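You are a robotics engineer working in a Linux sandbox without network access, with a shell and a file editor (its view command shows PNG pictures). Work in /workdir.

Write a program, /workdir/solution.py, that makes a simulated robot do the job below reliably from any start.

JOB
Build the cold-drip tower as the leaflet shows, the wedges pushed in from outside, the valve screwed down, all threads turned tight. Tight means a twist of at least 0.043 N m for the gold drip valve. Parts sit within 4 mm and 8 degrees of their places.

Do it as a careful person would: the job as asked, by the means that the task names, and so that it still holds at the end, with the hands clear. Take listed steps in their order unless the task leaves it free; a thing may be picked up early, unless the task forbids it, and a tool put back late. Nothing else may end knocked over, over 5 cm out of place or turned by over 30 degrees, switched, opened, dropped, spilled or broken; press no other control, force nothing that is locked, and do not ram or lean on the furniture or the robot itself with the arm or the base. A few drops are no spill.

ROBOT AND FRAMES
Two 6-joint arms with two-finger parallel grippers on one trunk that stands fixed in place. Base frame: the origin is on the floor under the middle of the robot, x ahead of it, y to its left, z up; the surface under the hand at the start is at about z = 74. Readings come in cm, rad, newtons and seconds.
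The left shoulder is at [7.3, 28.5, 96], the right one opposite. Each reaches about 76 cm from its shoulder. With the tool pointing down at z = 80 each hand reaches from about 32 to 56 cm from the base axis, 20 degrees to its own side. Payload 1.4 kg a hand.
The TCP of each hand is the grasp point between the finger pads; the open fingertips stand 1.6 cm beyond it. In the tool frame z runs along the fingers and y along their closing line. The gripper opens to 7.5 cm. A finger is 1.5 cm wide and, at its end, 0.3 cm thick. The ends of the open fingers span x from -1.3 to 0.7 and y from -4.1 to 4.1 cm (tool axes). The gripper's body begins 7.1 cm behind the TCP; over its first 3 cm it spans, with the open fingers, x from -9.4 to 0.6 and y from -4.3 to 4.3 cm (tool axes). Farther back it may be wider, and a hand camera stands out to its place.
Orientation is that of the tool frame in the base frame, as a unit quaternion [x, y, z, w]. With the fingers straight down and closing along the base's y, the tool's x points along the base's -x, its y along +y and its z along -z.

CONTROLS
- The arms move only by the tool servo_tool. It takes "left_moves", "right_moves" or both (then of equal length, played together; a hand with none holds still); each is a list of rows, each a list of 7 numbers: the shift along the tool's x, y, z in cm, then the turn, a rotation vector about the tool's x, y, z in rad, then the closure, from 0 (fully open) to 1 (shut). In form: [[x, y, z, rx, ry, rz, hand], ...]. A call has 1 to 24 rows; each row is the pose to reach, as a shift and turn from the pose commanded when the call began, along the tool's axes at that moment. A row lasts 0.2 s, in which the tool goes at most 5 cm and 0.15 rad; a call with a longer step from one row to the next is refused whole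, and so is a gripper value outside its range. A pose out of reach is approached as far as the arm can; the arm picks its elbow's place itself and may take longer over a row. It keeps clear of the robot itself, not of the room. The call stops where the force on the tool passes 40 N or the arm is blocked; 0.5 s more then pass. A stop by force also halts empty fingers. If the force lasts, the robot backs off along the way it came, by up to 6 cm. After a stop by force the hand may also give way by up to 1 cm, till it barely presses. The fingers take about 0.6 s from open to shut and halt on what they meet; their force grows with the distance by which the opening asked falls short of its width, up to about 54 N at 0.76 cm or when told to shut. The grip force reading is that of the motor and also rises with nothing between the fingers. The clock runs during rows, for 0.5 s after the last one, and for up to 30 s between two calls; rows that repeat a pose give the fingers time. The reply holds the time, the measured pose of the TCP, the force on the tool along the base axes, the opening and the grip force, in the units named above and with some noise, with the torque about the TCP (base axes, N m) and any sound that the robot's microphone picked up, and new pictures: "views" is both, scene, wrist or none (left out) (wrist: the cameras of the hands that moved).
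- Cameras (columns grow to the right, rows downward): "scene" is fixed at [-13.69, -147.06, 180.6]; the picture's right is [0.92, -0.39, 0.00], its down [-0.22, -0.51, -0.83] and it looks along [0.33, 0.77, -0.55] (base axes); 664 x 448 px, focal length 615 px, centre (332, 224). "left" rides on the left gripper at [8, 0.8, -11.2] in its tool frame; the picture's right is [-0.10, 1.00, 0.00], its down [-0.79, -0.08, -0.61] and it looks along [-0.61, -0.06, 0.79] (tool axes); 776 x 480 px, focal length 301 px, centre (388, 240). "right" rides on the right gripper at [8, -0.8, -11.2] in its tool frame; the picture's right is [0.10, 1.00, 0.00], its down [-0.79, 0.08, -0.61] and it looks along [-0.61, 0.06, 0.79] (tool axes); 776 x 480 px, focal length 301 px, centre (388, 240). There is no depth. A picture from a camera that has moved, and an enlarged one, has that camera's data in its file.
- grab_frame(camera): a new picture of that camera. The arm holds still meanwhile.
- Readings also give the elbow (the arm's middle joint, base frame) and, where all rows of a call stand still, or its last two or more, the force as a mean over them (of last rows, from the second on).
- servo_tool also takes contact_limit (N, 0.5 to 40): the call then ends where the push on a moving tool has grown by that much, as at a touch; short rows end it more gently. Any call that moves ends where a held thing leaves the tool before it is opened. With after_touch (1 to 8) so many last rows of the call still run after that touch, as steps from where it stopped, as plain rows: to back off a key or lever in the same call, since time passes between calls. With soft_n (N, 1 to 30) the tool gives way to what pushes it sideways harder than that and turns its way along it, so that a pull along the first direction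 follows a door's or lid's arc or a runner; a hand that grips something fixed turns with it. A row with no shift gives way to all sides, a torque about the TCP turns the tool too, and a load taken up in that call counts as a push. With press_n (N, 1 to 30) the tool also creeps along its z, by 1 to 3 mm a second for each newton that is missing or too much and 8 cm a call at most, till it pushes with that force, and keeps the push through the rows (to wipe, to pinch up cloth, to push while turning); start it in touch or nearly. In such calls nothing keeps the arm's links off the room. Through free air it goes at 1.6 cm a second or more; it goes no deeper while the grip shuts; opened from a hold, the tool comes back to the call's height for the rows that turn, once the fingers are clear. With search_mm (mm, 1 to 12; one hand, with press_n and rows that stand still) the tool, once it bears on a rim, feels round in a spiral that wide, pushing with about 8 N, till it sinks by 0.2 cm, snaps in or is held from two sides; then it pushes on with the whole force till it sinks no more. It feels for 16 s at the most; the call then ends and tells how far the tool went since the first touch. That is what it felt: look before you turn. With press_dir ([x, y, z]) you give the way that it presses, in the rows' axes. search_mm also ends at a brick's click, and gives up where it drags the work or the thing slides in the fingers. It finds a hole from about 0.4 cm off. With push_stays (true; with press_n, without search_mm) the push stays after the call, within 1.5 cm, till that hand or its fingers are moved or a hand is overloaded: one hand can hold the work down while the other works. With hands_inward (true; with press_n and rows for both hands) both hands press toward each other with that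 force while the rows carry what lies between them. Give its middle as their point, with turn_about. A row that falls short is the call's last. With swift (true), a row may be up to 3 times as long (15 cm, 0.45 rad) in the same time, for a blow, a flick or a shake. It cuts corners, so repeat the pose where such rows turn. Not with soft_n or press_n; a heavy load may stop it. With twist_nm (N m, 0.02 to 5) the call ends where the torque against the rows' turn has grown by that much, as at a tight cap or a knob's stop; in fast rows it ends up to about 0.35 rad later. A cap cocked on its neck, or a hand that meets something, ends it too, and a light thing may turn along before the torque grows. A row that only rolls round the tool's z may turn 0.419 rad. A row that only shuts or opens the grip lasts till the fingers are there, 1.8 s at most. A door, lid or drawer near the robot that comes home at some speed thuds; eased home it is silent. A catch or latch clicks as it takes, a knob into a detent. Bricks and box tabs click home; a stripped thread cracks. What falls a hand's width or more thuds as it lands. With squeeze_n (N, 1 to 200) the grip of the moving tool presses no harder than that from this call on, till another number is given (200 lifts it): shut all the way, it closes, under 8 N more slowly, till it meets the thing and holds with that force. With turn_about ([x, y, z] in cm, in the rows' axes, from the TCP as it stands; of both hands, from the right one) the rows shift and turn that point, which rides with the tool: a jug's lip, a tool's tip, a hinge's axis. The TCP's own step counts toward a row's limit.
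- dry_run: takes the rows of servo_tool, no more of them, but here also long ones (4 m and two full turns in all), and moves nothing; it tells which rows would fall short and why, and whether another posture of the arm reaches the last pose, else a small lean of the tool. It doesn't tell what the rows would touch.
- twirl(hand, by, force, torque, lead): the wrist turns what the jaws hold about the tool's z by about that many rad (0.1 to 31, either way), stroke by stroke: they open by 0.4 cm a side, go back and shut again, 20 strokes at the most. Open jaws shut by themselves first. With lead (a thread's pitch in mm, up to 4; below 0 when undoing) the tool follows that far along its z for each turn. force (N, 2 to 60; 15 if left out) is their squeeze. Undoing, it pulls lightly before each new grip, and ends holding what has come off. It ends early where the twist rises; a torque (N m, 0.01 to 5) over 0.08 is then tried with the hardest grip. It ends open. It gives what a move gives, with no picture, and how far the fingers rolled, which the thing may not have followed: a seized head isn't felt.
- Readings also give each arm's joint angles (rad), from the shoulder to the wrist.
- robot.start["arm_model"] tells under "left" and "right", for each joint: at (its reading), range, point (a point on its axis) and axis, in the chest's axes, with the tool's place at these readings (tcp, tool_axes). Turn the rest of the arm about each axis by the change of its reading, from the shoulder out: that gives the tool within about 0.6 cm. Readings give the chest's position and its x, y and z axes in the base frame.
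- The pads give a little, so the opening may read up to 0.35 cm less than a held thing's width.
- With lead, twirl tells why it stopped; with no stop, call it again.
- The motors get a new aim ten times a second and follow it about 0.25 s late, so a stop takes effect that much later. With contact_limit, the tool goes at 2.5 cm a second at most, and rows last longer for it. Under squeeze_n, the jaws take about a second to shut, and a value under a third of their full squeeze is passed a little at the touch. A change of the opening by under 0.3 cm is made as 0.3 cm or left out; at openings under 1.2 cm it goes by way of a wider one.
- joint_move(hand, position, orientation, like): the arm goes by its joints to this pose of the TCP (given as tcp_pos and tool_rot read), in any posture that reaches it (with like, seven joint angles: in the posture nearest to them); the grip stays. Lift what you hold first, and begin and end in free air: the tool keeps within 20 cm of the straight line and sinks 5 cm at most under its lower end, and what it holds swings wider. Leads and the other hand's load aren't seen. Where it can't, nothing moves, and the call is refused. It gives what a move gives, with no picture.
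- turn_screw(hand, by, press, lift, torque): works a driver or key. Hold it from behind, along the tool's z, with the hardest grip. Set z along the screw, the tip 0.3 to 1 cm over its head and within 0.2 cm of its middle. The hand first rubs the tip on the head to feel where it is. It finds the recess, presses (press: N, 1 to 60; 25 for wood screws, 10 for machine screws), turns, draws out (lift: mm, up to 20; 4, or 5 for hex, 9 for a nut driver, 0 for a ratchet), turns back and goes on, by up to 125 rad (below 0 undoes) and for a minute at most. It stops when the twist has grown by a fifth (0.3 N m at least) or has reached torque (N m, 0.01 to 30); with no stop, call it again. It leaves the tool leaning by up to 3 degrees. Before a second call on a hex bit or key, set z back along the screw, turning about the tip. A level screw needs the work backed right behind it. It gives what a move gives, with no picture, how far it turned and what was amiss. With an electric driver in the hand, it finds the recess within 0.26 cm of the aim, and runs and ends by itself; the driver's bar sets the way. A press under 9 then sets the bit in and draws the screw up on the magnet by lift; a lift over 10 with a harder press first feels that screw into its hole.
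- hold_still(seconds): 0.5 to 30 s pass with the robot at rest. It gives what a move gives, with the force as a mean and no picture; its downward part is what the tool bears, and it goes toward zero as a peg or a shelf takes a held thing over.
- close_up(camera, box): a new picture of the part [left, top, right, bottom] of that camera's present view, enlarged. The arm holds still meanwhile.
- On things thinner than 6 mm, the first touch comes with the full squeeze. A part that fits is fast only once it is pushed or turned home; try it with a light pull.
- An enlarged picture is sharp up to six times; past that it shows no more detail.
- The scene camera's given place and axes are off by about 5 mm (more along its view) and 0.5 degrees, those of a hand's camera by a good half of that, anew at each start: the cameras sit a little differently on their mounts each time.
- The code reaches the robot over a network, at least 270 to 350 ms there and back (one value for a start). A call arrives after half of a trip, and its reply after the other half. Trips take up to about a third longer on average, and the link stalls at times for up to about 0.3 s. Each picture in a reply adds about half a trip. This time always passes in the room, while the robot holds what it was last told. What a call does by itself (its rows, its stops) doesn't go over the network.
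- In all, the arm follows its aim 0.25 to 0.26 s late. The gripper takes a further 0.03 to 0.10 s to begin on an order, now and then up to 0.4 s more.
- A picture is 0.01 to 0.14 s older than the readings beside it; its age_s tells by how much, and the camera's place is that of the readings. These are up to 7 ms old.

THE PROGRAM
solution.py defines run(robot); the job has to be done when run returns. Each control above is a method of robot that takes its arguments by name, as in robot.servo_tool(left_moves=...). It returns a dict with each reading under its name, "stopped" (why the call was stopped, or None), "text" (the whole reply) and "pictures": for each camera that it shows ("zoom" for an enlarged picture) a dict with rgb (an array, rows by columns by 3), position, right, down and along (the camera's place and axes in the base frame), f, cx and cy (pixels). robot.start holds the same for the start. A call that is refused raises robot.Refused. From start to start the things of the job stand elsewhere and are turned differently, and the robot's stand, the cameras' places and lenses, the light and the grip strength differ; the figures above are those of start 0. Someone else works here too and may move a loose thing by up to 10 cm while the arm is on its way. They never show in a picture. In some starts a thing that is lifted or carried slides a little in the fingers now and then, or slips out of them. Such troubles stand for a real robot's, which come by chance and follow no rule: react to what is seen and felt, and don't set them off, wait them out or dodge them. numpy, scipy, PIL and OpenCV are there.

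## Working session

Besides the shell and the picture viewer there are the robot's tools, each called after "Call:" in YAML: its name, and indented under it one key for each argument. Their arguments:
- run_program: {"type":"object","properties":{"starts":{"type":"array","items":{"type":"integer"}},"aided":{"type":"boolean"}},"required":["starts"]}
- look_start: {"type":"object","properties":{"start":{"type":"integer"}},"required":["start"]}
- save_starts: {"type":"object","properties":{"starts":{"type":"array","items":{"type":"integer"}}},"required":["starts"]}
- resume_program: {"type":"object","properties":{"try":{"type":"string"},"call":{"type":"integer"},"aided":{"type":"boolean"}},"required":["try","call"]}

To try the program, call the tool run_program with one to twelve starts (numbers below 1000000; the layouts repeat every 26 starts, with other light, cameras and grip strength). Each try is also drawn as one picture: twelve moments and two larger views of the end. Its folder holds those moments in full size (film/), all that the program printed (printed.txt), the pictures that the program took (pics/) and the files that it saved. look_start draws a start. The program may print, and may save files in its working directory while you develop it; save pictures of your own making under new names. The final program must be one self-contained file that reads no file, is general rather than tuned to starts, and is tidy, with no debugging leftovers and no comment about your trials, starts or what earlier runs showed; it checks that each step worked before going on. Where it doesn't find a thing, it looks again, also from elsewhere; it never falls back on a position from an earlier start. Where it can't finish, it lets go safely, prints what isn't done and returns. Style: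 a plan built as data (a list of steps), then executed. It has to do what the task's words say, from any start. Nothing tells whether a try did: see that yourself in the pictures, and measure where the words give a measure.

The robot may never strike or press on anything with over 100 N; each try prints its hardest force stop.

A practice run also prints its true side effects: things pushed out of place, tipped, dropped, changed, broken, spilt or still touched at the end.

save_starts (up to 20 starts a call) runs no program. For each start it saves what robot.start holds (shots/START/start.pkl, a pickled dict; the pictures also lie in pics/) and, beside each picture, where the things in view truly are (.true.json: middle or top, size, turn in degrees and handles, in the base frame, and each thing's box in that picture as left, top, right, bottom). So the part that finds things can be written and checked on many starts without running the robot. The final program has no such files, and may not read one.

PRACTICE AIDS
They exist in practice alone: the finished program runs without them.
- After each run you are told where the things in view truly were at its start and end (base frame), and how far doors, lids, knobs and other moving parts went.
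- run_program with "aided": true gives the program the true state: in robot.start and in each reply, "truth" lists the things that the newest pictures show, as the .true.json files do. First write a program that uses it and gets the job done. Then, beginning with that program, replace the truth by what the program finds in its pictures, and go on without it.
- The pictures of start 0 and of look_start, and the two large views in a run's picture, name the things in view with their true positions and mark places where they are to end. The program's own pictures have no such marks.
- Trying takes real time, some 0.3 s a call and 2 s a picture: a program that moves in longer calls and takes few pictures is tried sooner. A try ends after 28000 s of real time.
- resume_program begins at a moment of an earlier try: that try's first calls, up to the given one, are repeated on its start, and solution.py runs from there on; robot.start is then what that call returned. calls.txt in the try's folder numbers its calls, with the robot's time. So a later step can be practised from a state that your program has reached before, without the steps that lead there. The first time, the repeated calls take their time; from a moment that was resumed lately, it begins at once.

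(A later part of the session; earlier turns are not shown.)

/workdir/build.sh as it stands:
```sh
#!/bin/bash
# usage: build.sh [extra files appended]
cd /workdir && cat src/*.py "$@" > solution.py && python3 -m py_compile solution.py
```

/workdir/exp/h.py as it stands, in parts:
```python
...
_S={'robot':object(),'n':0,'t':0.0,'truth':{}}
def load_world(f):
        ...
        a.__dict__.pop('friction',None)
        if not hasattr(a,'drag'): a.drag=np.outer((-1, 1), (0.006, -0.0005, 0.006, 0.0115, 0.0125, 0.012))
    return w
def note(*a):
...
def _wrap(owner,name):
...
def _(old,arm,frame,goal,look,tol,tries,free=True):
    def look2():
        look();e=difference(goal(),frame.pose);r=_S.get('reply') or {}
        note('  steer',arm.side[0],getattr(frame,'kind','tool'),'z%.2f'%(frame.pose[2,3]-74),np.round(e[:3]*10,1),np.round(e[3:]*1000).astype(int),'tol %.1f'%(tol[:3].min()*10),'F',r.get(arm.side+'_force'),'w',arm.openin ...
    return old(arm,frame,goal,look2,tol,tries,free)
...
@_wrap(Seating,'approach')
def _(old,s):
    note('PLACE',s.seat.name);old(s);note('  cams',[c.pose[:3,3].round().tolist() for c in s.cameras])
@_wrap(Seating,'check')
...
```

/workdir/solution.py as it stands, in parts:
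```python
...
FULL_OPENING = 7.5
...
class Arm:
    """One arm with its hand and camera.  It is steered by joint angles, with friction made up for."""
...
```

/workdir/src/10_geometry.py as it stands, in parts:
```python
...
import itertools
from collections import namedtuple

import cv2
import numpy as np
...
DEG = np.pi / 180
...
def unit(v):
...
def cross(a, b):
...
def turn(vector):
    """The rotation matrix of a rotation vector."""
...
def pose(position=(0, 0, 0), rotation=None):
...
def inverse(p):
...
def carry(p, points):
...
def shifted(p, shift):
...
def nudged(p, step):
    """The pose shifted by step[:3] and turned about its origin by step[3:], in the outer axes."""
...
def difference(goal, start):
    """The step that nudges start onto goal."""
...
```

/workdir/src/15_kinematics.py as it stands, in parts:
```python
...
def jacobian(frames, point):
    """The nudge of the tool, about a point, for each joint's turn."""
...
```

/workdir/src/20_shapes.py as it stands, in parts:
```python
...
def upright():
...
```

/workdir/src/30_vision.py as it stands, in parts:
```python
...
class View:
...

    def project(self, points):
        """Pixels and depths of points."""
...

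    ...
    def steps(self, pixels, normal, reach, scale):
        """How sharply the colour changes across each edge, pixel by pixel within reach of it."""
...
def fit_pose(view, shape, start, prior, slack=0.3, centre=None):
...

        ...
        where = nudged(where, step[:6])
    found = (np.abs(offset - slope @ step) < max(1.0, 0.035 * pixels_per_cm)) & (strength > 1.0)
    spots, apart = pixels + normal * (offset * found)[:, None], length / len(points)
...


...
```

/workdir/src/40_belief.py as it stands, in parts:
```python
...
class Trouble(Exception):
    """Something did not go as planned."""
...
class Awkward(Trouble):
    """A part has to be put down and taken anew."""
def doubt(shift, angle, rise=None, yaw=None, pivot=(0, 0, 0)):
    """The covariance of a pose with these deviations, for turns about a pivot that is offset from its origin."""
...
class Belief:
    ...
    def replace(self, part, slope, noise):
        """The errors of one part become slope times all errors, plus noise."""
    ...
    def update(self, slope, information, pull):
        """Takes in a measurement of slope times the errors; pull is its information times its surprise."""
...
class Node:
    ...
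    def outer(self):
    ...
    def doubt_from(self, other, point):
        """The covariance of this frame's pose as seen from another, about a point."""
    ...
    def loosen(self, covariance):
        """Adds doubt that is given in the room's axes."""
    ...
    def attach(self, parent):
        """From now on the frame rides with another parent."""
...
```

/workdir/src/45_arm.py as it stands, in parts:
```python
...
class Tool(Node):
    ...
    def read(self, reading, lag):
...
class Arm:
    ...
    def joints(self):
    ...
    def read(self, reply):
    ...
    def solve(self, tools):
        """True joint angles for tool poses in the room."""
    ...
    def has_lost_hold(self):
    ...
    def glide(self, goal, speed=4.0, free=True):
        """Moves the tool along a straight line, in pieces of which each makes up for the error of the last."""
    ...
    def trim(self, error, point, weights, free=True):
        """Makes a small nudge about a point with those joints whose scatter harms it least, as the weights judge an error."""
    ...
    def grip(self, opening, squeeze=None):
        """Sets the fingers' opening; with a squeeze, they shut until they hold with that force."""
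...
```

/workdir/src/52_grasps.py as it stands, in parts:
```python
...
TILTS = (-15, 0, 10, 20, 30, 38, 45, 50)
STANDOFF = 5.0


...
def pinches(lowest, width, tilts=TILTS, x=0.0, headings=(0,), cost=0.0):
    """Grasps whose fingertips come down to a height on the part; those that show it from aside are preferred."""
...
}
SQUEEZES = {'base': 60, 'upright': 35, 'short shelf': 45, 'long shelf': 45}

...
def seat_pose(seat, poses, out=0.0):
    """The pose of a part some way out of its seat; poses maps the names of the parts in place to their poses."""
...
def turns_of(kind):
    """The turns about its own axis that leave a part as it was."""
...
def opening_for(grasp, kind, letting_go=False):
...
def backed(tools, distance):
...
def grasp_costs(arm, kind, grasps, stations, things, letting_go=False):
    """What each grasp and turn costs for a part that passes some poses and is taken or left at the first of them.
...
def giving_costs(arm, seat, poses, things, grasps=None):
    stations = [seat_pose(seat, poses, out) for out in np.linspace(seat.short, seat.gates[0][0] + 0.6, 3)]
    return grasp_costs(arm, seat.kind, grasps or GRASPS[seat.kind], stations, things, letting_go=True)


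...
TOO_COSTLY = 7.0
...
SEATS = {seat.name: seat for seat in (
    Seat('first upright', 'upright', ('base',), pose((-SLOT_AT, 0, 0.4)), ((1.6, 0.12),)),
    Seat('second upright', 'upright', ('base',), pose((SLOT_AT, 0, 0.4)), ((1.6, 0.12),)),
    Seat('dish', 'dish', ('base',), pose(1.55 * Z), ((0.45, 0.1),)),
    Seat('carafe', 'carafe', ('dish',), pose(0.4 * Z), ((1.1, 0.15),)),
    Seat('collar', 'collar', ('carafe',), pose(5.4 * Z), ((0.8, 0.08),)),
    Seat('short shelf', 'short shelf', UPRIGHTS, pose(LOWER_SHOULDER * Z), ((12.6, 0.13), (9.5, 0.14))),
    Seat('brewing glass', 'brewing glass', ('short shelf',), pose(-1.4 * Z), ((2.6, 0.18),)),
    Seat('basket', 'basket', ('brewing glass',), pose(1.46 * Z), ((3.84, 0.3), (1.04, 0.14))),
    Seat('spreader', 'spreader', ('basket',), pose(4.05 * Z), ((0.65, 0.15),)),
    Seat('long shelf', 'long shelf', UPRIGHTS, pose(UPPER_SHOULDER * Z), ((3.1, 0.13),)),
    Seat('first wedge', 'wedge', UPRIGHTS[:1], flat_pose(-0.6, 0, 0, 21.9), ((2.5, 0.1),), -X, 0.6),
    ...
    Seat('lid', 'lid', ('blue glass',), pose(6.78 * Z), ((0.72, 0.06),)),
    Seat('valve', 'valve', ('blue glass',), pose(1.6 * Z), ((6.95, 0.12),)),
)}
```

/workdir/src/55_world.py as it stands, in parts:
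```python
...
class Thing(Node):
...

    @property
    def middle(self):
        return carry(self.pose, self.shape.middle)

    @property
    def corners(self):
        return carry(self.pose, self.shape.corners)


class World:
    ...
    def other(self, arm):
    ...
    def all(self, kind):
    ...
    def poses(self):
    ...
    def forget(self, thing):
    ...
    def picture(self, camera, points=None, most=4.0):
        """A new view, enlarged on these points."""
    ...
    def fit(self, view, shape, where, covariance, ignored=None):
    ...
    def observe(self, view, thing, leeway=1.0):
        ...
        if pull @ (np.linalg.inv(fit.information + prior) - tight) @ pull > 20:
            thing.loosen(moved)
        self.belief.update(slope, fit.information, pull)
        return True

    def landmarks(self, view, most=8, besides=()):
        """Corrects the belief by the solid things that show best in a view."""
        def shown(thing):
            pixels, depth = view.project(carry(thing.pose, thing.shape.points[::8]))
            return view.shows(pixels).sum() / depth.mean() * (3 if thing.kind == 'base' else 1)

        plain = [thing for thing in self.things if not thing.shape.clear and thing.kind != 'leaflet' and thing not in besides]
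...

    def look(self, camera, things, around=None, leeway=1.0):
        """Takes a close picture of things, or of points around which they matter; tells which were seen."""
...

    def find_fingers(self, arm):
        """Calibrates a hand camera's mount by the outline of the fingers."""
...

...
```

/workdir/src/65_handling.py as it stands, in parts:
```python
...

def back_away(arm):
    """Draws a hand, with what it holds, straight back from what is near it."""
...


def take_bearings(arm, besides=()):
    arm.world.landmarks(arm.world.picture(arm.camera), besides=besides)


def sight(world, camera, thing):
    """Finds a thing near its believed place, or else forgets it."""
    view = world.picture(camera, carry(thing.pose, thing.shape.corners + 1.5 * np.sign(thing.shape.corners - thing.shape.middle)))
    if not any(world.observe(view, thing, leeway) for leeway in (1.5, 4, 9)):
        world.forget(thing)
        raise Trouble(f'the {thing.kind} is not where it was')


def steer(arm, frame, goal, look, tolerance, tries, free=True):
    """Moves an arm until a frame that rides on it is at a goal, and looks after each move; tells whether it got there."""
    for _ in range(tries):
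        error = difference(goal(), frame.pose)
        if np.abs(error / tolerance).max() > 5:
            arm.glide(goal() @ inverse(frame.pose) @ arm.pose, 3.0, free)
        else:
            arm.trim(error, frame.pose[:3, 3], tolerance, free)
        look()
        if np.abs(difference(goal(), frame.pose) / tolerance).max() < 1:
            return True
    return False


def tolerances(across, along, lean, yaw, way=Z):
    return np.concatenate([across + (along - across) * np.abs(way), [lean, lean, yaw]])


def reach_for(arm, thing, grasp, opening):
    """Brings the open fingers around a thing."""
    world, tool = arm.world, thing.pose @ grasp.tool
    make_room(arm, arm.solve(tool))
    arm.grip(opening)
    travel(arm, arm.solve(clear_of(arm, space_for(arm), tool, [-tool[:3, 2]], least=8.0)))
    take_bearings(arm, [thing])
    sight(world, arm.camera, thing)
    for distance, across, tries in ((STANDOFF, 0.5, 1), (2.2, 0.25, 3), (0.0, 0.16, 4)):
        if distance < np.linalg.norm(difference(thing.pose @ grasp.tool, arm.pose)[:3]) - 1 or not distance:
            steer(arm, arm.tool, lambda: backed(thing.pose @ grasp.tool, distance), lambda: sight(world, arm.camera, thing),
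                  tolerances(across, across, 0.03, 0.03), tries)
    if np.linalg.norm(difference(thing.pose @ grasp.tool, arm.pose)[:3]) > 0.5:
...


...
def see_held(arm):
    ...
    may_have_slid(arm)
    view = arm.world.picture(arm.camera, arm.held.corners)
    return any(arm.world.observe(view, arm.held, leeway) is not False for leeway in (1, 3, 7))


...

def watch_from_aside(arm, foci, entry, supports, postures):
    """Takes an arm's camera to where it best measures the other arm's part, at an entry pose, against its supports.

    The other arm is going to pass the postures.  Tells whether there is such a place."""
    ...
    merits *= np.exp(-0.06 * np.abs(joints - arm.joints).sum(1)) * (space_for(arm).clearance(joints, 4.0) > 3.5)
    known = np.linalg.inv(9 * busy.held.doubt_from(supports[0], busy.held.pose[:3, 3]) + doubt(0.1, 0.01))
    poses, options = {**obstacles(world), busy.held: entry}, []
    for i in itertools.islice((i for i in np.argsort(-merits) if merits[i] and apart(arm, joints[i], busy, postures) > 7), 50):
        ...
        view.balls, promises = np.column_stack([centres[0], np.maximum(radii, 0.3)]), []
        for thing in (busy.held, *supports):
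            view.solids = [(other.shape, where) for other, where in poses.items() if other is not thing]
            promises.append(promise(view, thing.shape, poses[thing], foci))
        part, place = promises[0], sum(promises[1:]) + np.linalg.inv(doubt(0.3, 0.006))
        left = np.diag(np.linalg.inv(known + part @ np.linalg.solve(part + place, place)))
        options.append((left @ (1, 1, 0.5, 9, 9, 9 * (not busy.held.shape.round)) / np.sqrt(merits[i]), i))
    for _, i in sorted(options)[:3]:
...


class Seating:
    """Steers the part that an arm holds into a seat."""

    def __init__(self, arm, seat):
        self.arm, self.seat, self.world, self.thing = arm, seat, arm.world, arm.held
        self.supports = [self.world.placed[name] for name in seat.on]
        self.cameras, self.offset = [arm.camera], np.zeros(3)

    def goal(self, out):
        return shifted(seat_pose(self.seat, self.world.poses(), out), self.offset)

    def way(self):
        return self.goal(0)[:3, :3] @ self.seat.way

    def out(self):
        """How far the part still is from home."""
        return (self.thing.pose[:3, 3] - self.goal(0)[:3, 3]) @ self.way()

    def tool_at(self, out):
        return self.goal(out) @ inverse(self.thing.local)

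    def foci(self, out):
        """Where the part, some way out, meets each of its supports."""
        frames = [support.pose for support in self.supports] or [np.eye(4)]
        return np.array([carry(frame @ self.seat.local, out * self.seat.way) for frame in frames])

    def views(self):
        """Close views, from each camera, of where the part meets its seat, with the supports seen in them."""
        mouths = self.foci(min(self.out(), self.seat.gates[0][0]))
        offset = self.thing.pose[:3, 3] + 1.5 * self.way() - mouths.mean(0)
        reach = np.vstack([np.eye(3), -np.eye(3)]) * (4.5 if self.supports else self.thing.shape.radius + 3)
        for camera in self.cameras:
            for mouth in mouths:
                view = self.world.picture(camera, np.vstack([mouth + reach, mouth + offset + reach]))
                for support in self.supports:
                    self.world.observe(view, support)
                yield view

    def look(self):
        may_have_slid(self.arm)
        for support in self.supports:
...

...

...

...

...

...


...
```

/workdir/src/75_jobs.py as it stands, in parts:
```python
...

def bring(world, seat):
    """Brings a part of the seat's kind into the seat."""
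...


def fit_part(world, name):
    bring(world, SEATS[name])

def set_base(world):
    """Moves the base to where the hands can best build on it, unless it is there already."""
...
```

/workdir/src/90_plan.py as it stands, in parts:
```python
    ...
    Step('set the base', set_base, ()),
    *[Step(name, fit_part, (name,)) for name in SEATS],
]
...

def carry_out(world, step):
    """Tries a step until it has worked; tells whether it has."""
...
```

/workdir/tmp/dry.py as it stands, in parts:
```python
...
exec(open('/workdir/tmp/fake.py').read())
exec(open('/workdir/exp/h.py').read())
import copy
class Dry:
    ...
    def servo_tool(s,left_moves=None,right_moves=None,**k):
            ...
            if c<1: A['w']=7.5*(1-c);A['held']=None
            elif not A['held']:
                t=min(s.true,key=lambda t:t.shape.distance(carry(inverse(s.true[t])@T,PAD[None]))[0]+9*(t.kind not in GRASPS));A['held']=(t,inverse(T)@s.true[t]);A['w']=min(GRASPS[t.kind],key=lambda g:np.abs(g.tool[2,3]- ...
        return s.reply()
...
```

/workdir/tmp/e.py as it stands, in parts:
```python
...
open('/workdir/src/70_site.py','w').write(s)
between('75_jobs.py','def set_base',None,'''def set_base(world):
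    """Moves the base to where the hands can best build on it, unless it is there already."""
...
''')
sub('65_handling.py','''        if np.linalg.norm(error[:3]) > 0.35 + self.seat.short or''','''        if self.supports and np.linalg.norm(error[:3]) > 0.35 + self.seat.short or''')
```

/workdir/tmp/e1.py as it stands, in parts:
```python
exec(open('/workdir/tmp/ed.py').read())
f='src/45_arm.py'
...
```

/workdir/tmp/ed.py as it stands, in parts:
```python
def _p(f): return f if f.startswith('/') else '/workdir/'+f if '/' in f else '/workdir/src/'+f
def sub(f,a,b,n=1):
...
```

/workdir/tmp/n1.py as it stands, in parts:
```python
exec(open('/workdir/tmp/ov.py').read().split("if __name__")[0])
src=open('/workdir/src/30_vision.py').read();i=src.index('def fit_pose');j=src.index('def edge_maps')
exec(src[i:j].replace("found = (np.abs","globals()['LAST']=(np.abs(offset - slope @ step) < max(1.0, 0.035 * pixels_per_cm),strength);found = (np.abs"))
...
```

```bash
cd /workdir && cat > tmp/e2.py <<'EOF'
exec(open('/workdir/tmp/ed.py').read())
f='30_vision.py'
sub(f,'''    def project(self, points):''','''    @cached_property
    def grain(self):
        """The size of the steps in colour that the noise makes."""
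        pixels = (np.mgrid[0.05:0.95:20j, 0.05:0.95:20j].reshape(2, -1).T) * self.size + np.random.default_rng(0).uniform(size=(400, 2))
        return np.median(self.steps(pixels, np.tile((0.8, 0.6), (400, 1)), 0, 1))

    def project(self, points):''')
sub(f,"& (strength > 1.0)","& (strength > max(1.0, 3 * view.grain))")
sub('10_geometry.py',"from collections import namedtuple\n","from collections import namedtuple\nfrom functools import cached_property\n")

f='52_grasps.py'
sub(f,"STANDOFF = 5.0\n","STANDOFF, HOVER = 5.0, 1.2\n")
sub(f,'''    stations = [seat_pose(seat, poses, out) for out in np.linspace(seat.short, seat.gates[0][0] + 0.6, 3)]
''','''    stations = [seat_pose(seat, poses, out) for out in np.linspace(seat.short, seat.gates[0][0] + 0.5, 3)]
    stations.append(shifted(stations[-1], HOVER * Z))
''')
sub(f,"SQUEEZES =","CLAMPS = pinches(0.95, 3.1, TILTS[1:] + (60,), x=-0.35, headings=(90, -90))\nSQUEEZES =")
s=open('/workdir/src/'+f).read()
for a,b in (('((1.6, 0.12),)','((1.6, 0.07),)'),('((0.45, 0.1),)','((0.45, 0.09),)'),('((1.1, 0.15),)','((1.1, 0.12),)'),('((0.8, 0.08),)','((0.8, 0.07),)'),
  ('((12.6, 0.13), (9.5, 0.14))','((12.6, 0.09), (9.5, 0.1))'),('((2.6, 0.18),)','((2.6, 0.15),)'),('((3.84, 0.3), (1.04, 0.14))','((3.84, 0.25), (1.04, 0.12))'),
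  ('((0.65, 0.15),)','((0.65, 0.12),)'),('((3.1, 0.13),)','((3.1, 0.09),)'),('((6.95, 0.12),)','((6.95, 0.1),)')):
    assert a in s,a;s=s.replace(a,b)
open('/workdir/src/'+f,'w').write(s)

f='55_world.py'
sub(f,'''    @property
    def corners(self):
        return carry(self.pose, self.shape.corners)
''','''    @property
    def corners(self):
        return carry(self.pose, self.shape.corners)

    def surroundings(self, gap=1.5):
        return carry(self.pose, self.shape.corners + gap * np.sign(self.shape.corners - self.shape.middle))
''')
sub(f,'''            thing.loosen(moved)
        self.belief.update(slope, fit.information, pull)
        return True
''','''            thing.loosen(moved)
            if isinstance(thing.parent, Thing):
                thing.parent.loosen(leeway ** 2 * doubt(0.12, 1e-3, rise=1e-3, yaw=0.012))
        self.belief.update(slope, fit.information, pull)
        return True

    def follow(self, view, thing, leeways=(1, 3, 7)):
        """Observes a thing that may have moved, with more and more leeway."""
        return next((seen for seen in (self.observe(view, thing, leeway) for leeway in leeways) if seen is not False), False)
''')
between(f,"    def look(self, camera, things","    def find_fingers","")

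f='65_handling.py'
between(f,"def back_away(arm):","def take_bearings",'''def back_away(arm, least=0.0):
    """Draws a hand, with what it holds, straight back from what is near it."""
    for directions, distance in (([Z] if arm.held else [-arm.pose[:3, 2]], least), ([Z, -arm.pose[:3, 2], *LEVEL_WAYS], 0)):
        goal = clear_of(arm, space_for(arm), arm.pose, directions, distance)
        if np.linalg.norm(difference(goal, arm.pose)) > 0.5:
            arm.glide(goal, 5.0, free=False)


''')
between(f,"def sight(world","def reach_for",'''def sight(world, camera, thing):
    """Finds a thing near its believed place; a loose thing that is not there is forgotten."""
    if not world.follow(world.picture(camera, thing.surroundings()), thing, (1.5, 4, 9)):
        if thing not in world.placed.values():
            world.forget(thing)
        raise Trouble(f'the {thing.kind} is not where it was')


def find_tower(world):
    """Makes sure that the tower stands where it is believed to."""
    base = world.placed['base']
    before, cameras = base.pose, [world.left.camera, world.right.camera, world.scene]
    if not any(world.follow(world.picture(camera, base.surroundings(8)), base, (1, 5, 25)) for camera in cameras):
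        raise Trouble('the tower is not to be seen')
    if np.linalg.norm(difference(base.pose, before) * (1, 1, 1, 10, 10, 10)) > 1:
        raise Trouble('the tower has moved')


def steer(arm, frame, goal, look, weights, tries, free=True):
    """Moves an arm until a frame that rides on it is at a goal, and looks after each move; tells whether it got there."""
    for _ in range(tries):
        error = difference(goal(), frame.pose)
        if np.abs(weights @ error).max() > 5 and np.linalg.norm(error * (1, 1, 1, 10, 10, 10)) > 0.7:
            arm.glide(goal() @ inverse(frame.pose) @ arm.pose, 3.0, free)
        else:
            arm.trim(error, frame.pose[:3, 3], weights, free)
        look()
        if np.abs(weights @ difference(goal(), frame.pose)).max() < 1:
            return True
    return False


def tolerances(across, along, lean, yaw, way=Z):
    """Weights that bring an error of a pose below one where it is within these bounds."""
    return block_diag(np.eye(3) / across + np.outer(way, way) * (1 / along - 1 / across), np.diag([1 / lean, 1 / lean, 1 / yaw]))


''')
sub(f,'''    view = arm.world.picture(arm.camera, arm.held.corners)
    return any(arm.world.observe(view, arm.held, leeway) is not False for leeway in (1, 3, 7))
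''','''    arm.world.follow(arm.world.picture(arm.camera, arm.held.corners), arm.held)
''')
sub(f,'''def watch_from_aside(arm, foci, entry, supports, postures):
    """Takes an arm's camera to where it best measures the other arm's part, at an entry pose, against its supports.
''','''def watch_from_aside(arm, foci, part, entry, supports, postures):
    """Takes an arm's camera to where it best measures a part, at an entry pose, against its supports.
''')
sub(f,"9 * busy.held.doubt_from(supports[0], busy.held.pose[:3, 3])","9 * part.doubt_from(supports[0], part.pose[:3, 3])")
sub(f,"busy.held: entry}","part: entry}")
sub(f,"for thing in (busy.held, *supports):","for thing in (part, *supports):")
sub(f,'''        part, place = promises[0], sum(promises[1:]) + np.linalg.inv(doubt(0.3, 0.006))
        left = np.diag(np.linalg.inv(known + part @ np.linalg.solve(part + place, place)))''','''        own, place = promises[0], sum(promises[1:]) + np.linalg.inv(doubt(0.3, 0.006))
        left = np.diag(np.linalg.inv(known + own @ np.linalg.solve(own + place, place)))''')
sub(f,"(not busy.held.shape.round)","(not part.shape.round)")
between(f,"class Seating:",None,'''class Seating:
    """Steers a part, which an arm holds, into a seat."""

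    def __init__(self, arm, thing, seat):
        self.arm, self.seat, self.world, self.thing = arm, seat, arm.world, thing
        self.supports = [self.world.placed[name] for name in seat.on]
        self.cameras, self.offset, self.mouth = [arm.camera], np.zeros(3), seat.gates[0][0]

    def goal(self, out, lift=0.0):
        return shifted(seat_pose(self.seat, self.world.poses(), out), self.offset + lift * Z)

    def way(self):
        return self.goal(0)[:3, :3] @ self.seat.way

    def out(self):
        """How far the part still is from home."""
        return (self.thing.pose[:3, 3] - self.goal(0)[:3, 3]) @ self.way()

    def tool_at(self, out, lift=0.0):
        return self.goal(out, lift) @ inverse(self.thing.local)

    def foci(self, out):
        """Where the part, some way out, meets each of its supports."""
        frames = [support.pose for support in self.supports] or [np.eye(4)]
        return np.array([carry(frame @ self.seat.local, out * self.seat.way) for frame in frames])

    def look(self):
        """Measures the part and its supports in close views from each camera; tells whether the part was seen."""
        if self.arm.held:
            may_have_slid(self.arm)
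        for support in self.supports:
            support.loosen(doubt(0.015, 0.0015))
        mouths = self.foci(min(self.out(), self.mouth))
        offset = self.thing.pose[:3, 3] + 1.5 * self.way() - mouths.mean(0)
        reach = np.vstack([np.eye(3), -np.eye(3)]) * (4.5 if self.supports else self.thing.shape.radius + 3)
        supports_seen, part_seen = [], []
        for camera, mouth in itertools.product(self.cameras, mouths):
            view = self.world.picture(camera, np.vstack([mouth + reach, mouth + offset + reach]))
            supports_seen += [self.world.follow(view, support, (1, 3)) for support in self.supports]
            part_seen.append(self.world.follow(view, self.thing))
        if False in supports_seen and True not in supports_seen:
            find_tower(self.world)
        return True in part_seen

    def call_observer(self, observer, entry, postures):
        """Has a free hand's camera look on while the other arm passes some postures."""
        if watch_from_aside(observer, self.foci(self.mouth), self.thing, entry, self.supports, postures):
            take_bearings(observer, [self.thing])
            self.cameras += [observer.camera] * (observer.camera not in self.cameras)

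    def approach(self):
        """Carries the part to near the seat's mouth, where both hands' cameras see it."""
        arm, world, seat, thing = self.arm, self.world, self.seat, self.thing
        hold = arm.hold._replace(tool=inverse(thing.local))
        costs = giving_costs(arm, seat, world.poses(), obstacles(world, thing), [hold])[0]
        if costs.min() > 2 * TOO_COSTLY:
            raise Awkward(f'the {thing.kind} cannot go into its place as it is held')
        thing.local = thing.local @ inverse(turns_of(thing.kind)[costs.argmin()])
        hover = self.tool_at(self.mouth + 0.5, HOVER)
        start = clear_of(arm, space_for(arm), hover, [Z, self.way(), *LEVEL_WAYS])
        postures = arm.solve(np.array([start, backed(self.tool_at(seat.short), STANDOFF), self.tool_at(seat.short), self.tool_at(self.mouth)]))
        postures = postures[np.isfinite(postures).all(1)]
        make_room(arm, postures)
        travel(arm, arm.solve(start))
        see_held(arm)
        take_bearings(arm, [thing])
        self.look()
        if seat.on:
            self.call_observer(world.other(arm), self.goal(self.mouth + 0.3), postures)
            self.look()

    def weights(self, across, along):
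        shape = self.thing.shape
        reach = max(shape.high[0], 2.5)
        lean = np.clip(across / max(reach, shape.high[2] / 2), 0.015, 0.05)
        return tolerances(across, along, lean, 0.2 if shape.round else max(across / reach, 0.01), self.way())

    def go(self, out, across, along, tries, free, lift=0.0):
        return steer(self.arm, self.thing, lambda: self.goal(out, lift), self.look, self.weights(across, along), tries, free)

    def drop_through(self, gate, across, end, free):
        """Passes an upright gate by the shoulder alone, from a start on the slanted line along which that moves the part."""
        arm = self.arm
        slant = jacobian(arm.tool.outer @ arm.tool.frames, self.thing.pose[:3, 3])[:, 1]
        weights = self.weights(across, 0.2)
        weights[:, 2] += weights @ (np.eye(6)[2] - slant / slant[2])
        steer(arm, self.thing, lambda: nudged(self.goal(gate), 0.4 * slant / slant[2]), self.look, weights, 8, free)
        for _ in range(2):
            arm.jog(np.eye(6)[1] * (end - self.out()) / slant[2], free=False)
            self.look()
            if self.out() < end + 0.25:
                return True
        return False

    def slide_through(self, gate, across, end, free):
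        """Passes a level gate along the shelf that leads to it."""
        self.go(gate + 0.4, 0.15, 0.25, 3, free, lift=0.4)
        self.go(gate + 0.4, across, 0.25, 6, free=False, lift=0.04)
        return self.advance(end, across)

    def advance(self, out, across):
        """Goes on along the way, past guides that may touch; tells whether the part came along."""
        for stage in np.linspace(self.out(), out, 2 + int(abs(self.out() - out) / 3))[1:]:
            for _ in range(3):
                if self.out() > stage + 0.2:
                    self.go(stage, across, 0.1, 1, free=False)
        return self.out() < out + 0.2

    def enter(self):
        """Lines the part up at each gate and moves it through; where it sticks, it draws back and tries a little aside."""
        gates, way = self.seat.gates, self.way()
        through = self.drop_through if way[2] > 0.9 else self.slide_through
        self.go(self.mouth + 0.5, 0.3, 0.4, 3, free=True, lift=HOVER)
        for (gate, across), end in zip(gates, [later + 0.4 for later, _ in gates[1:]] + [self.seat.short + 0.02]):
            for attempt in range(7):
                self.offset = cross(way, turn(way * attempt * 2.4) @ unit(np.ones(3))) * (across + 0.05) * (attempt > 1)
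                if through(gate, across, max(gate - 0.4, end), gate == self.mouth and not attempt) and self.advance(end, 0.15):
                    break
            else:
                raise Trouble(f'the {self.thing.kind} does not go into its place')
        self.offset = np.zeros(3)

    def check(self, short):
        """Makes sure that the part, once let go, sits in its seat or no more than some way short of it."""
        world, thing = self.world, self.thing
        seen = self.look()
        for arm in world.arms if self.supports else ():
            if not seen:
                self.call_observer(arm, thing.pose, world.other(arm).joints[None])
                seen = self.look()
        if not seen:
            world.forget(thing)
            raise Trouble(f'the {thing.kind} is not to be seen in its place')
        error = difference(self.goal(np.clip(self.out(), 0, short)), thing.pose)
        if self.supports and np.linalg.norm(error[:3]) > 0.35 or np.linalg.norm(error[3:5]) > 6 * DEG:
            raise Trouble(f'the {thing.kind} does not sit in its place')
        if len(self.supports) == 1 and not short:
            firmness = np.linalg.inv(doubt(0.08, 0.01, rise=0.03, yaw=1.0 if thing.shape.round else 0.02))
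            slope = thing.slope(thing.pose[:3, 3]) - self.supports[0].slope(thing.pose[:3, 3])
            world.belief.update(slope, firmness, firmness @ error)


def let_go(arm, onto=None):
    thing, arm.held = arm.held, None
    arm.grip(opening_for(arm.hold, thing.kind, letting_go=True))
    thing.attach(onto)
    thing.loosen(doubt(0.12, 0.02))


def place(arm, seat):
    """Puts what an arm holds into a seat and draws the hand back."""
    world, thing, seating = arm.world, arm.held, Seating(arm, arm.held, seat)
    seating.approach()
    seating.enter()
    let_go(arm, world.placed['base'] if seat.on else None)
    back_away(arm)
    seating.check(2 * seat.short)
    if seat.on:
        world.placed[seat.name] = thing
''')

f='75_jobs.py'
between(f,"def bring(world, seat):","def fit_part",'''def put_down(arm):
    """Sets what an arm holds on a free spot of the table."""
    world, thing = arm.world, arm.held
    hold, things = arm.hold._replace(tool=inverse(thing.local)), obstacles(world, thing)
    seats = list(itertools.islice(stopovers(world, thing), 0, 200, 1 if thing.shape.round else 3))
    costs = [giving_costs(arm, seat, {}, things, [hold]).min() + 0.02 * rank for rank, seat in enumerate(seats)]
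    if not seats:
        raise Trouble(f'there is no room for the {thing.kind} on the table')
    place(arm, seats[np.argmin(costs)])


def fetch(world, seat):
    """Picks up a part for a seat; tells the arm, and the seat or the stopover to which it is to bring the part."""
    thing, (cost, move, goal) = min(((thing, plan_move(world, thing, seat)) for thing in loose_parts(world, seat.kind)),
                                    key=lambda option: option[1][0])
    if cost > 3 * TOO_COSTLY:
        raise Trouble(f'no hand can bring the {seat.kind} to its place')
    pick(thing, move)
    return move.arm, goal


def bring(world, seat):
    """Brings a part of the seat's kind into the seat."""
    for _ in range(4):
        arm, goal = next(((arm, seat) for arm in world.arms if arm.held), None) or fetch(world, seat)
        try:
            place(arm, goal)
            if goal is seat:
                return
        except Awkward:
            put_down(arm)
    raise Trouble(f'the {seat.kind} cannot be taken in a way that suits its place')


''')
sub(f,'''def set_base(world):''','''def press_wedge(world, name):
    """Squeezes a wedge home between one finger on its head and the other behind the upright."""
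    wedge, seat = world.placed[name], SEATS[name]
    costs = np.array([grasp_costs(arm, 'wedge', CLAMPS, [seat_pose(seat, world.poses())], obstacles(world, wedge))[:, 0] for arm in world.arms])
    side, number = np.unravel_index(costs.argmin(), costs.shape)
    arm, clamp = world.arms[side], CLAMPS[number]
    seating = Seating(arm, wedge, seat)
    out = seating.out()
    opening = min(clamp.width + 2 * out + 1.0, FULL_OPENING)
    reach_for(arm, wedge, clamp._replace(tool=shifted(clamp.tool, out * X)), opening)
    arm.grip(0.0, 40)
    squeezed = arm.opening
    arm.grip(opening)
    wedge.local = wedge.local @ pose(np.clip(out + clamp.width - squeezed, 0, out) * X)
    wedge.loosen(doubt(0.2, 0.03))
    back_away(arm)
    seating.check(0.0)


def set_base(world):''')
f='90_plan.py'
between(f,"    *[Step(name, fit_part","def carry_out",'''    *[Step(name, fit_part, (name,)) for name in list(SEATS)[:10]],
    Step('first wedge', fit_part, ('first wedge',)),
    Step('press the first wedge home', press_wedge, ('first wedge',)),
    Step('second wedge', fit_part, ('second wedge',)),
    Step('press the second wedge home', press_wedge, ('second wedge',)),
    *[Step(name, fit_part, (name,)) for name in ('blue glass', 'lid', 'valve')],
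]
ATTEMPTS = 3


def recover(world):
    """Brings the hands into a state from which a step can begin anew."""
    for arm in world.arms:
        if arm.has_lost_hold():
            world.forget(arm.held)
            arm.held = None
        back_away(arm, least=0 if arm.held else 8)


''')
f='exp/h.py'
sub(f,"'tol %.1f'%(tol[:3].min()*10)","'x%.1f'%np.abs(tol@e).max()")
sub(f,"def _(old,s):\n    try: old(s)","def _(old,s,short):\n    try: old(s,short)")
sub(f,"        if not hasattr(a,'drag'): a.drag=np.outer((-1, 1), (0.006, -0.0005, 0.006, 0.0115, 0.0125, 0.012))","        if not hasattr(a,'drag'): a.drag=Arm.DRAG.copy()")
open('/workdir/exp/h.py','a').write('''@_wrap(Seating,'drop_through')
def _(old,s,gate,*a):
    r=old(s,gate,*a);note('  DROP',s.seat.kind,r,'gate',gate,'out',s.out(),np.round(difference(s.goal(s.out()),s.thing.pose)[:2]*10,1),_S.pop('seen','')[-40:]);return r
''')
EOF
python3 tmp/e2.py && ./build.sh exp/h.py && python3 tmp/dry.py 0 1 && tail -42 tmp/dry0.txt | cut -c1-150
```

```text
0: robot 1075s pics 375 cpu 30s ['press the first wedge home']
1: robot 1047s pics 341 cpu 26s ['press the first wedge home']
press the first wedge home: the wedge does not sit in its place
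press the first wedge home: the wedge does not sit in its place
press the first wedge home: the wedge does not sit in its place
press the first wedge home: the wedge does not sit in its place
press the first wedge home: the wedge does not sit in its place
press the first wedge home: the wedge does not sit in its place
 556  867.6   cams [[31.0, -23.0, 107.0], [30.0, 13.0, 112.0]]
 561  872.5   steer r long shelf z26.19 [-1.4 -0.4 -1.4] [ 0  3 -2] x0.5 F [0, 0, 0] w 5.7 90 r:upr- r:upr- r:lon90 l:upr90 l:upr- l:lon90 l:upr- l:up
 566  876.7   steer r long shelf z24.89 [-0.9 -0.2 -1.4] [-3  6  1] x1.2 F [0, 0, 0] w 5.7 90 r:upr- r:upr- r:lon90 l:upr90 l:upr- l:lon90 l:upr- l:up
 571  880.8   steer r long shelf z24.86 [-0.2  0.  -1.1] [-1  2  1] x0.5 F [0, 0, 0] w 5.7 90 r:upr- r:upr- r:lon90 l:upr90 l:upr- l:lon90 l:upr- l:up
 576  885.0   DROP long shelf True gate 3.1 out 2.75 [-0.3 -0. ] 90 l:upr- l:lon90 l:upr- l:upr90 l:lon90
 581  889.7   steer r long shelf z21.43 [-1.  -0.1 -1.6] [-3  6  1] x1.6 F [0, 0, 0] w 5.7 0 r:upr- r:upr90 r:lon90 l:upr90 l:upr- l:lon90 l:upr- l:up
 587  895.8   check [-1.  -0.1 -1.8 -2.7  5.4  1.1] l:lon90 l:upr- l:upr90 l:lon90
 587  895.8 SNAP long shelf cpu 28
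 587  895.8 STEP first wedge
 587  895.8 PICK wedge right cost 2.73 tilt 10 [28.53 -8.61 74.89]
 597  923.2   steer r tool z6.86 [0.9 1.  0.6] [ 4 -3  0] x0.2 F [0, 0, 0] w 3.1 :upr90 r:sho90 r:lon90 r:dis90 r:bas90 r:rac90 r:val90 r:wed90 r:wed9
 599  926.5   steer r tool z4.15 [0.3 0.4 0.2] [ 2 -1  0] x0.1 F [0, 0, 0] w 3.1  r:wed90
 601  929.6   steer r tool z1.98 [0.5 0.2 0.2] [ 1 -2  0] x0.3 F [0, 0, 0] w 3.1  r:wed90
 606  941.7   held [-0.6  -0.08 -0.09  0.29 -2.26  0.44] w 1.5
 606  941.7 PLACE first wedge
 616  956.3   cams [[25.0, -29.0, 113.0], [14.0, 9.0, 104.0]]
 619  960.9   steer r wedge z23.63 [ 0.1  0.4 -0. ] [ 1 -1  1] x0.1 F [0, 0, 0] w 1.5 :upr90 r:upr90 r:wed90 l:upr90 l:wed90 r:upr90 r:wed90 l:upr90 l
 622  964.0   steer r wedge z22.80 [ 0.1 -0.2  0.2] [ 0 -1  1] x0.1 F [0, 0, 0] w 1.5  r:upr90 r:wed90 l:upr90 l:wed90
 625  967.2   steer r wedge z22.49 [-0.2 -0.1 -0.2] [  5 -11  -4] x0.3 F [0, 0, 0] w 1.5  r:upr90 r:wed90 l:upr90 l:wed90
 628  970.3   steer r wedge z22.45 [ 0.1 -0.1 -0.2] [ 0  0 -1] x0.2 F [0, 0, 0] w 1.5  r:upr90 r:wed90 l:upr90 l:wed90
 631  973.7   steer r wedge z22.45 [-0.1 -0.1 -0. ] [0 1 0] x0.1 F [0, 0, 0] w 1.5  r:upr90 r:wed90 l:upr90 l:wed90
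 635  978.9   check [ 3.9  4.6  0.  -0.1  0.6  0.5] :upr90 r:wed90 l:upr90 l:wed90
 635  978.9 SNAP first wedge cpu 29
 635  978.9 STEP press the first wedge home
 643  997.3   steer l tool z28.31 [-0.2 -2.3  2.1] [-5 -2 -3] x0.5 F [0, 0, 0] w 5.31 :sho90 l:upr90 l:bas90 l:upr90 l:sta90 l:spr90 l:lid90 l:wed90 l
 645 1000.6   steer l tool z26.23 [-0.5 -1.2  3.1] [-8 -5 -2] x1.2 F [0, 0, 0] w 5.31  l:wed90
 647 1003.3   steer l tool z26.43 [ 0.2 -1.2  1.1] [-8 -8  1] x0.5 F [0, 0, 0] w 5.31  l:wed90
 649 1006.4   steer l tool z24.81 [0.4 0.1 1.8] [-4 -2  0] x1.1 F [0, 0, 0] w 5.31  l:wed90
 651 1009.1   steer l tool z24.95 [ 0.2 -0.8  0.4] [-7 -1 -1] x0.5 F [0, 0, 0] w 5.31  l:wed90
 655 1016.1 TROUBLE the wedge does not sit in its place
 655 1016.1   check [ 3.8  4.6  0.  -1.   1.8 -0.9]  l:upr90 l:wed90
 664 1032.0   steer l tool z28.42 [ 0.7 -1.5  1. ] [-1  1 -1] x0.3 F [0, 0, 0] w 5.3 :upr90 l:sho90 l:upr90 l:bas90 l:sta90 l:spr90 l:lid90 l:wed90 l:
 666 1035.3   steer l tool z26.50 [-0.2 -0.4  0.4] [-1 -1 -1] x0.2 F [0, 0, 0] w 5.3  l:wed90
 668 1038.4   steer l tool z25.03 [-0.1 -0.3 -0.4] [-1  1  1] x0.2 F [0, 0, 0] w 5.3  l:wed90
 672 1045.2 TROUBLE the wedge does not sit in its place
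 672 1045.2   check [ 3.8  4.6  0.  -1.   1.6 -0.7]  l:upr90 l:wed90
 681 1061.2   steer l tool z28.47 [ 0.3 -1.5  0.5] [ 1  1 -2] x0.3 F [0, 0, 0] w 5.3 :upr90 l:sho90 l:upr90 l:bas90 l:sta90 l:spr90 l:lid90 l:wed90 l:
 683 1064.5   steer l tool z26.63 [ 0.1  0.8 -0.9] [2 2 2] x0.4 F [0, 0, 0] w 5.3  l:wed90
 685 1067.6   steer l tool z24.99 [0.5 0.  0. ] [ 0 -1  0] x0.3 F [0, 0, 0] w 5.3  l:wed90
 689 1074.6 TROUBLE the wedge does not sit in its place
 689 1074.6   check [ 3.8  4.6  0.  -1.   1.6 -0.6]  l:upr90 l:wed90
 689 1074.6 SNAP press the first wedge home cpu 30
```

```bash
cd /workdir
cat > tmp/e3.py <<'EOF'
exec(open('/workdir/tmp/ed.py').read())
sub('tmp/dry.py',"""            elif not A['held']:
""","""            elif not A['held'] and k.get('squeeze_n')==40:
                A['w']=3.0
                for n,t in s.w.placed.items():
                    if t.kind=='wedge': s.true[t]=seat_pose(SEATS[n],{a:s.true[b] for a,b in s.w.placed.items()}) if 0 else s.true[t]@pose(X*(Seating(A['a'],t,SEATS[n]).out()))
            elif not A['held']:
""")
EOF
python3 tmp/e3.py; ./build.sh exp/h.py; ls runs; (python3 tmp/dry.py 0 1 > tmp/dry.out 2>&1 &)
```

```text
009_start12
009_start34
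009_start7
009_start8
010_start19
011_start12
011_start6
011_start8
012_start0
012_start12
013_start0
014_start0
015_start0
016_start1
016_start11
016_start12
016_start14
016_start19
016_start2
016_start3
016_start6
016_start8
016_start9
018_start0
019_start1
020_start1
021_start1
021_start2
022_start1
022_start2
023_start1
024_start1
025_start0
025_start1
026_start1
```

Call:
resume_program:
  try: "025_start0"
  call: 810

```text
start 0: the program ran to its end; ended at 2914 s after 1385 calls; force stops 0; side effects: none; picture: runs/027_start0/film.png
truly, at the start (base frame, cm): walnut tower base middle [41.1, -10.5, 75.0], turned -86.0 degrees; walnut upright middle [51.2, 18.8, 86.3], turned -83.0 degrees; bamboo wedge middle [30.2, 1.9, 74.9], turned -21.0 degrees; walnut upright middle [52.2, 9.9, 86.3], turned -83.0 degrees; bamboo wedge middle [28.6, -9.2, 74.9], turned -147.0 degrees; short walnut shelf middle [29.6, 19.9, 75.8], turned -99.0 degrees; long walnut shelf middle [38.5, 18.5, 75.8], turned -99.0 degrees; gold drip dish middle [27.1, -26.9, 74.7], turned -69.0 degrees; small glass carafe middle [58.2, -38.7, 77.1], turned 125.0 degrees; white carafe collar middle [43.8, -56.0, 74.9], turned -94.0 degrees; short brewing glass middle [58.2, -18.3, 76.6], turned 128.0 degrees; steel tea basket middle [23.1, -36.3, 76.3], turned -24.0 degrees; white drip spreader middle [47.8, -38.4, 75.0], turned -154.0 degrees; tall blue water glass middle [47.4, -28.7, 77.7], turned -14.0 degrees; round walnut lid middle [26.1, -46.2, 74.8], turned -21.0 degrees; gold drip valve middle [38.3, -31.4, 74.8], turned -129.0 degrees
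truly, at the end (base frame, cm): walnut tower base middle [40.1, -11.1, 75.0], turned -130.0 degrees; walnut upright middle [35.5, -16.5, 86.3], turned -130.0 degrees; bamboo wedge middle [34.4, -17.8, 97.1], turned -129.0 degrees; walnut upright middle [44.8, -5.5, 86.3], turned -130.0 degrees; short walnut shelf middle [40.1, -11.0, 86.2], turned -130.0 degrees; long walnut shelf middle [40.1, -11.0, 95.6], turned -130.0 degrees; gold drip dish middle [40.1, -11.0, 76.2], turned -65.0 degrees; small glass carafe middle [40.0, -11.0, 79.0], turned 99.0 degrees; short brewing glass middle [40.0, -11.0, 86.9], turned 163.0 degrees; steel tea basket middle [39.9, -11.1, 88.1], turned -35.0 degrees; white drip spreader middle [39.8, -11.1, 90.8], turned -60.0 degrees; tall blue water glass middle [57.8, -25.1, 76.8], turned 45.0 degrees; round walnut lid middle [60.9, -28.1, 76.7], turned 46.0 degrees; beech valve rest middle [48.6, -49.0, 78.1], turned -90.0 degrees; beech pourer rest middle [38.6, 81.5, 75.1], turned -90.0 degrees
first wedge: the wedge is not where it was
valve: the valve does not go into its place
valve: the valve is not to be seen in its place
valve: the valve is not to be seen
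Not done: valve
```

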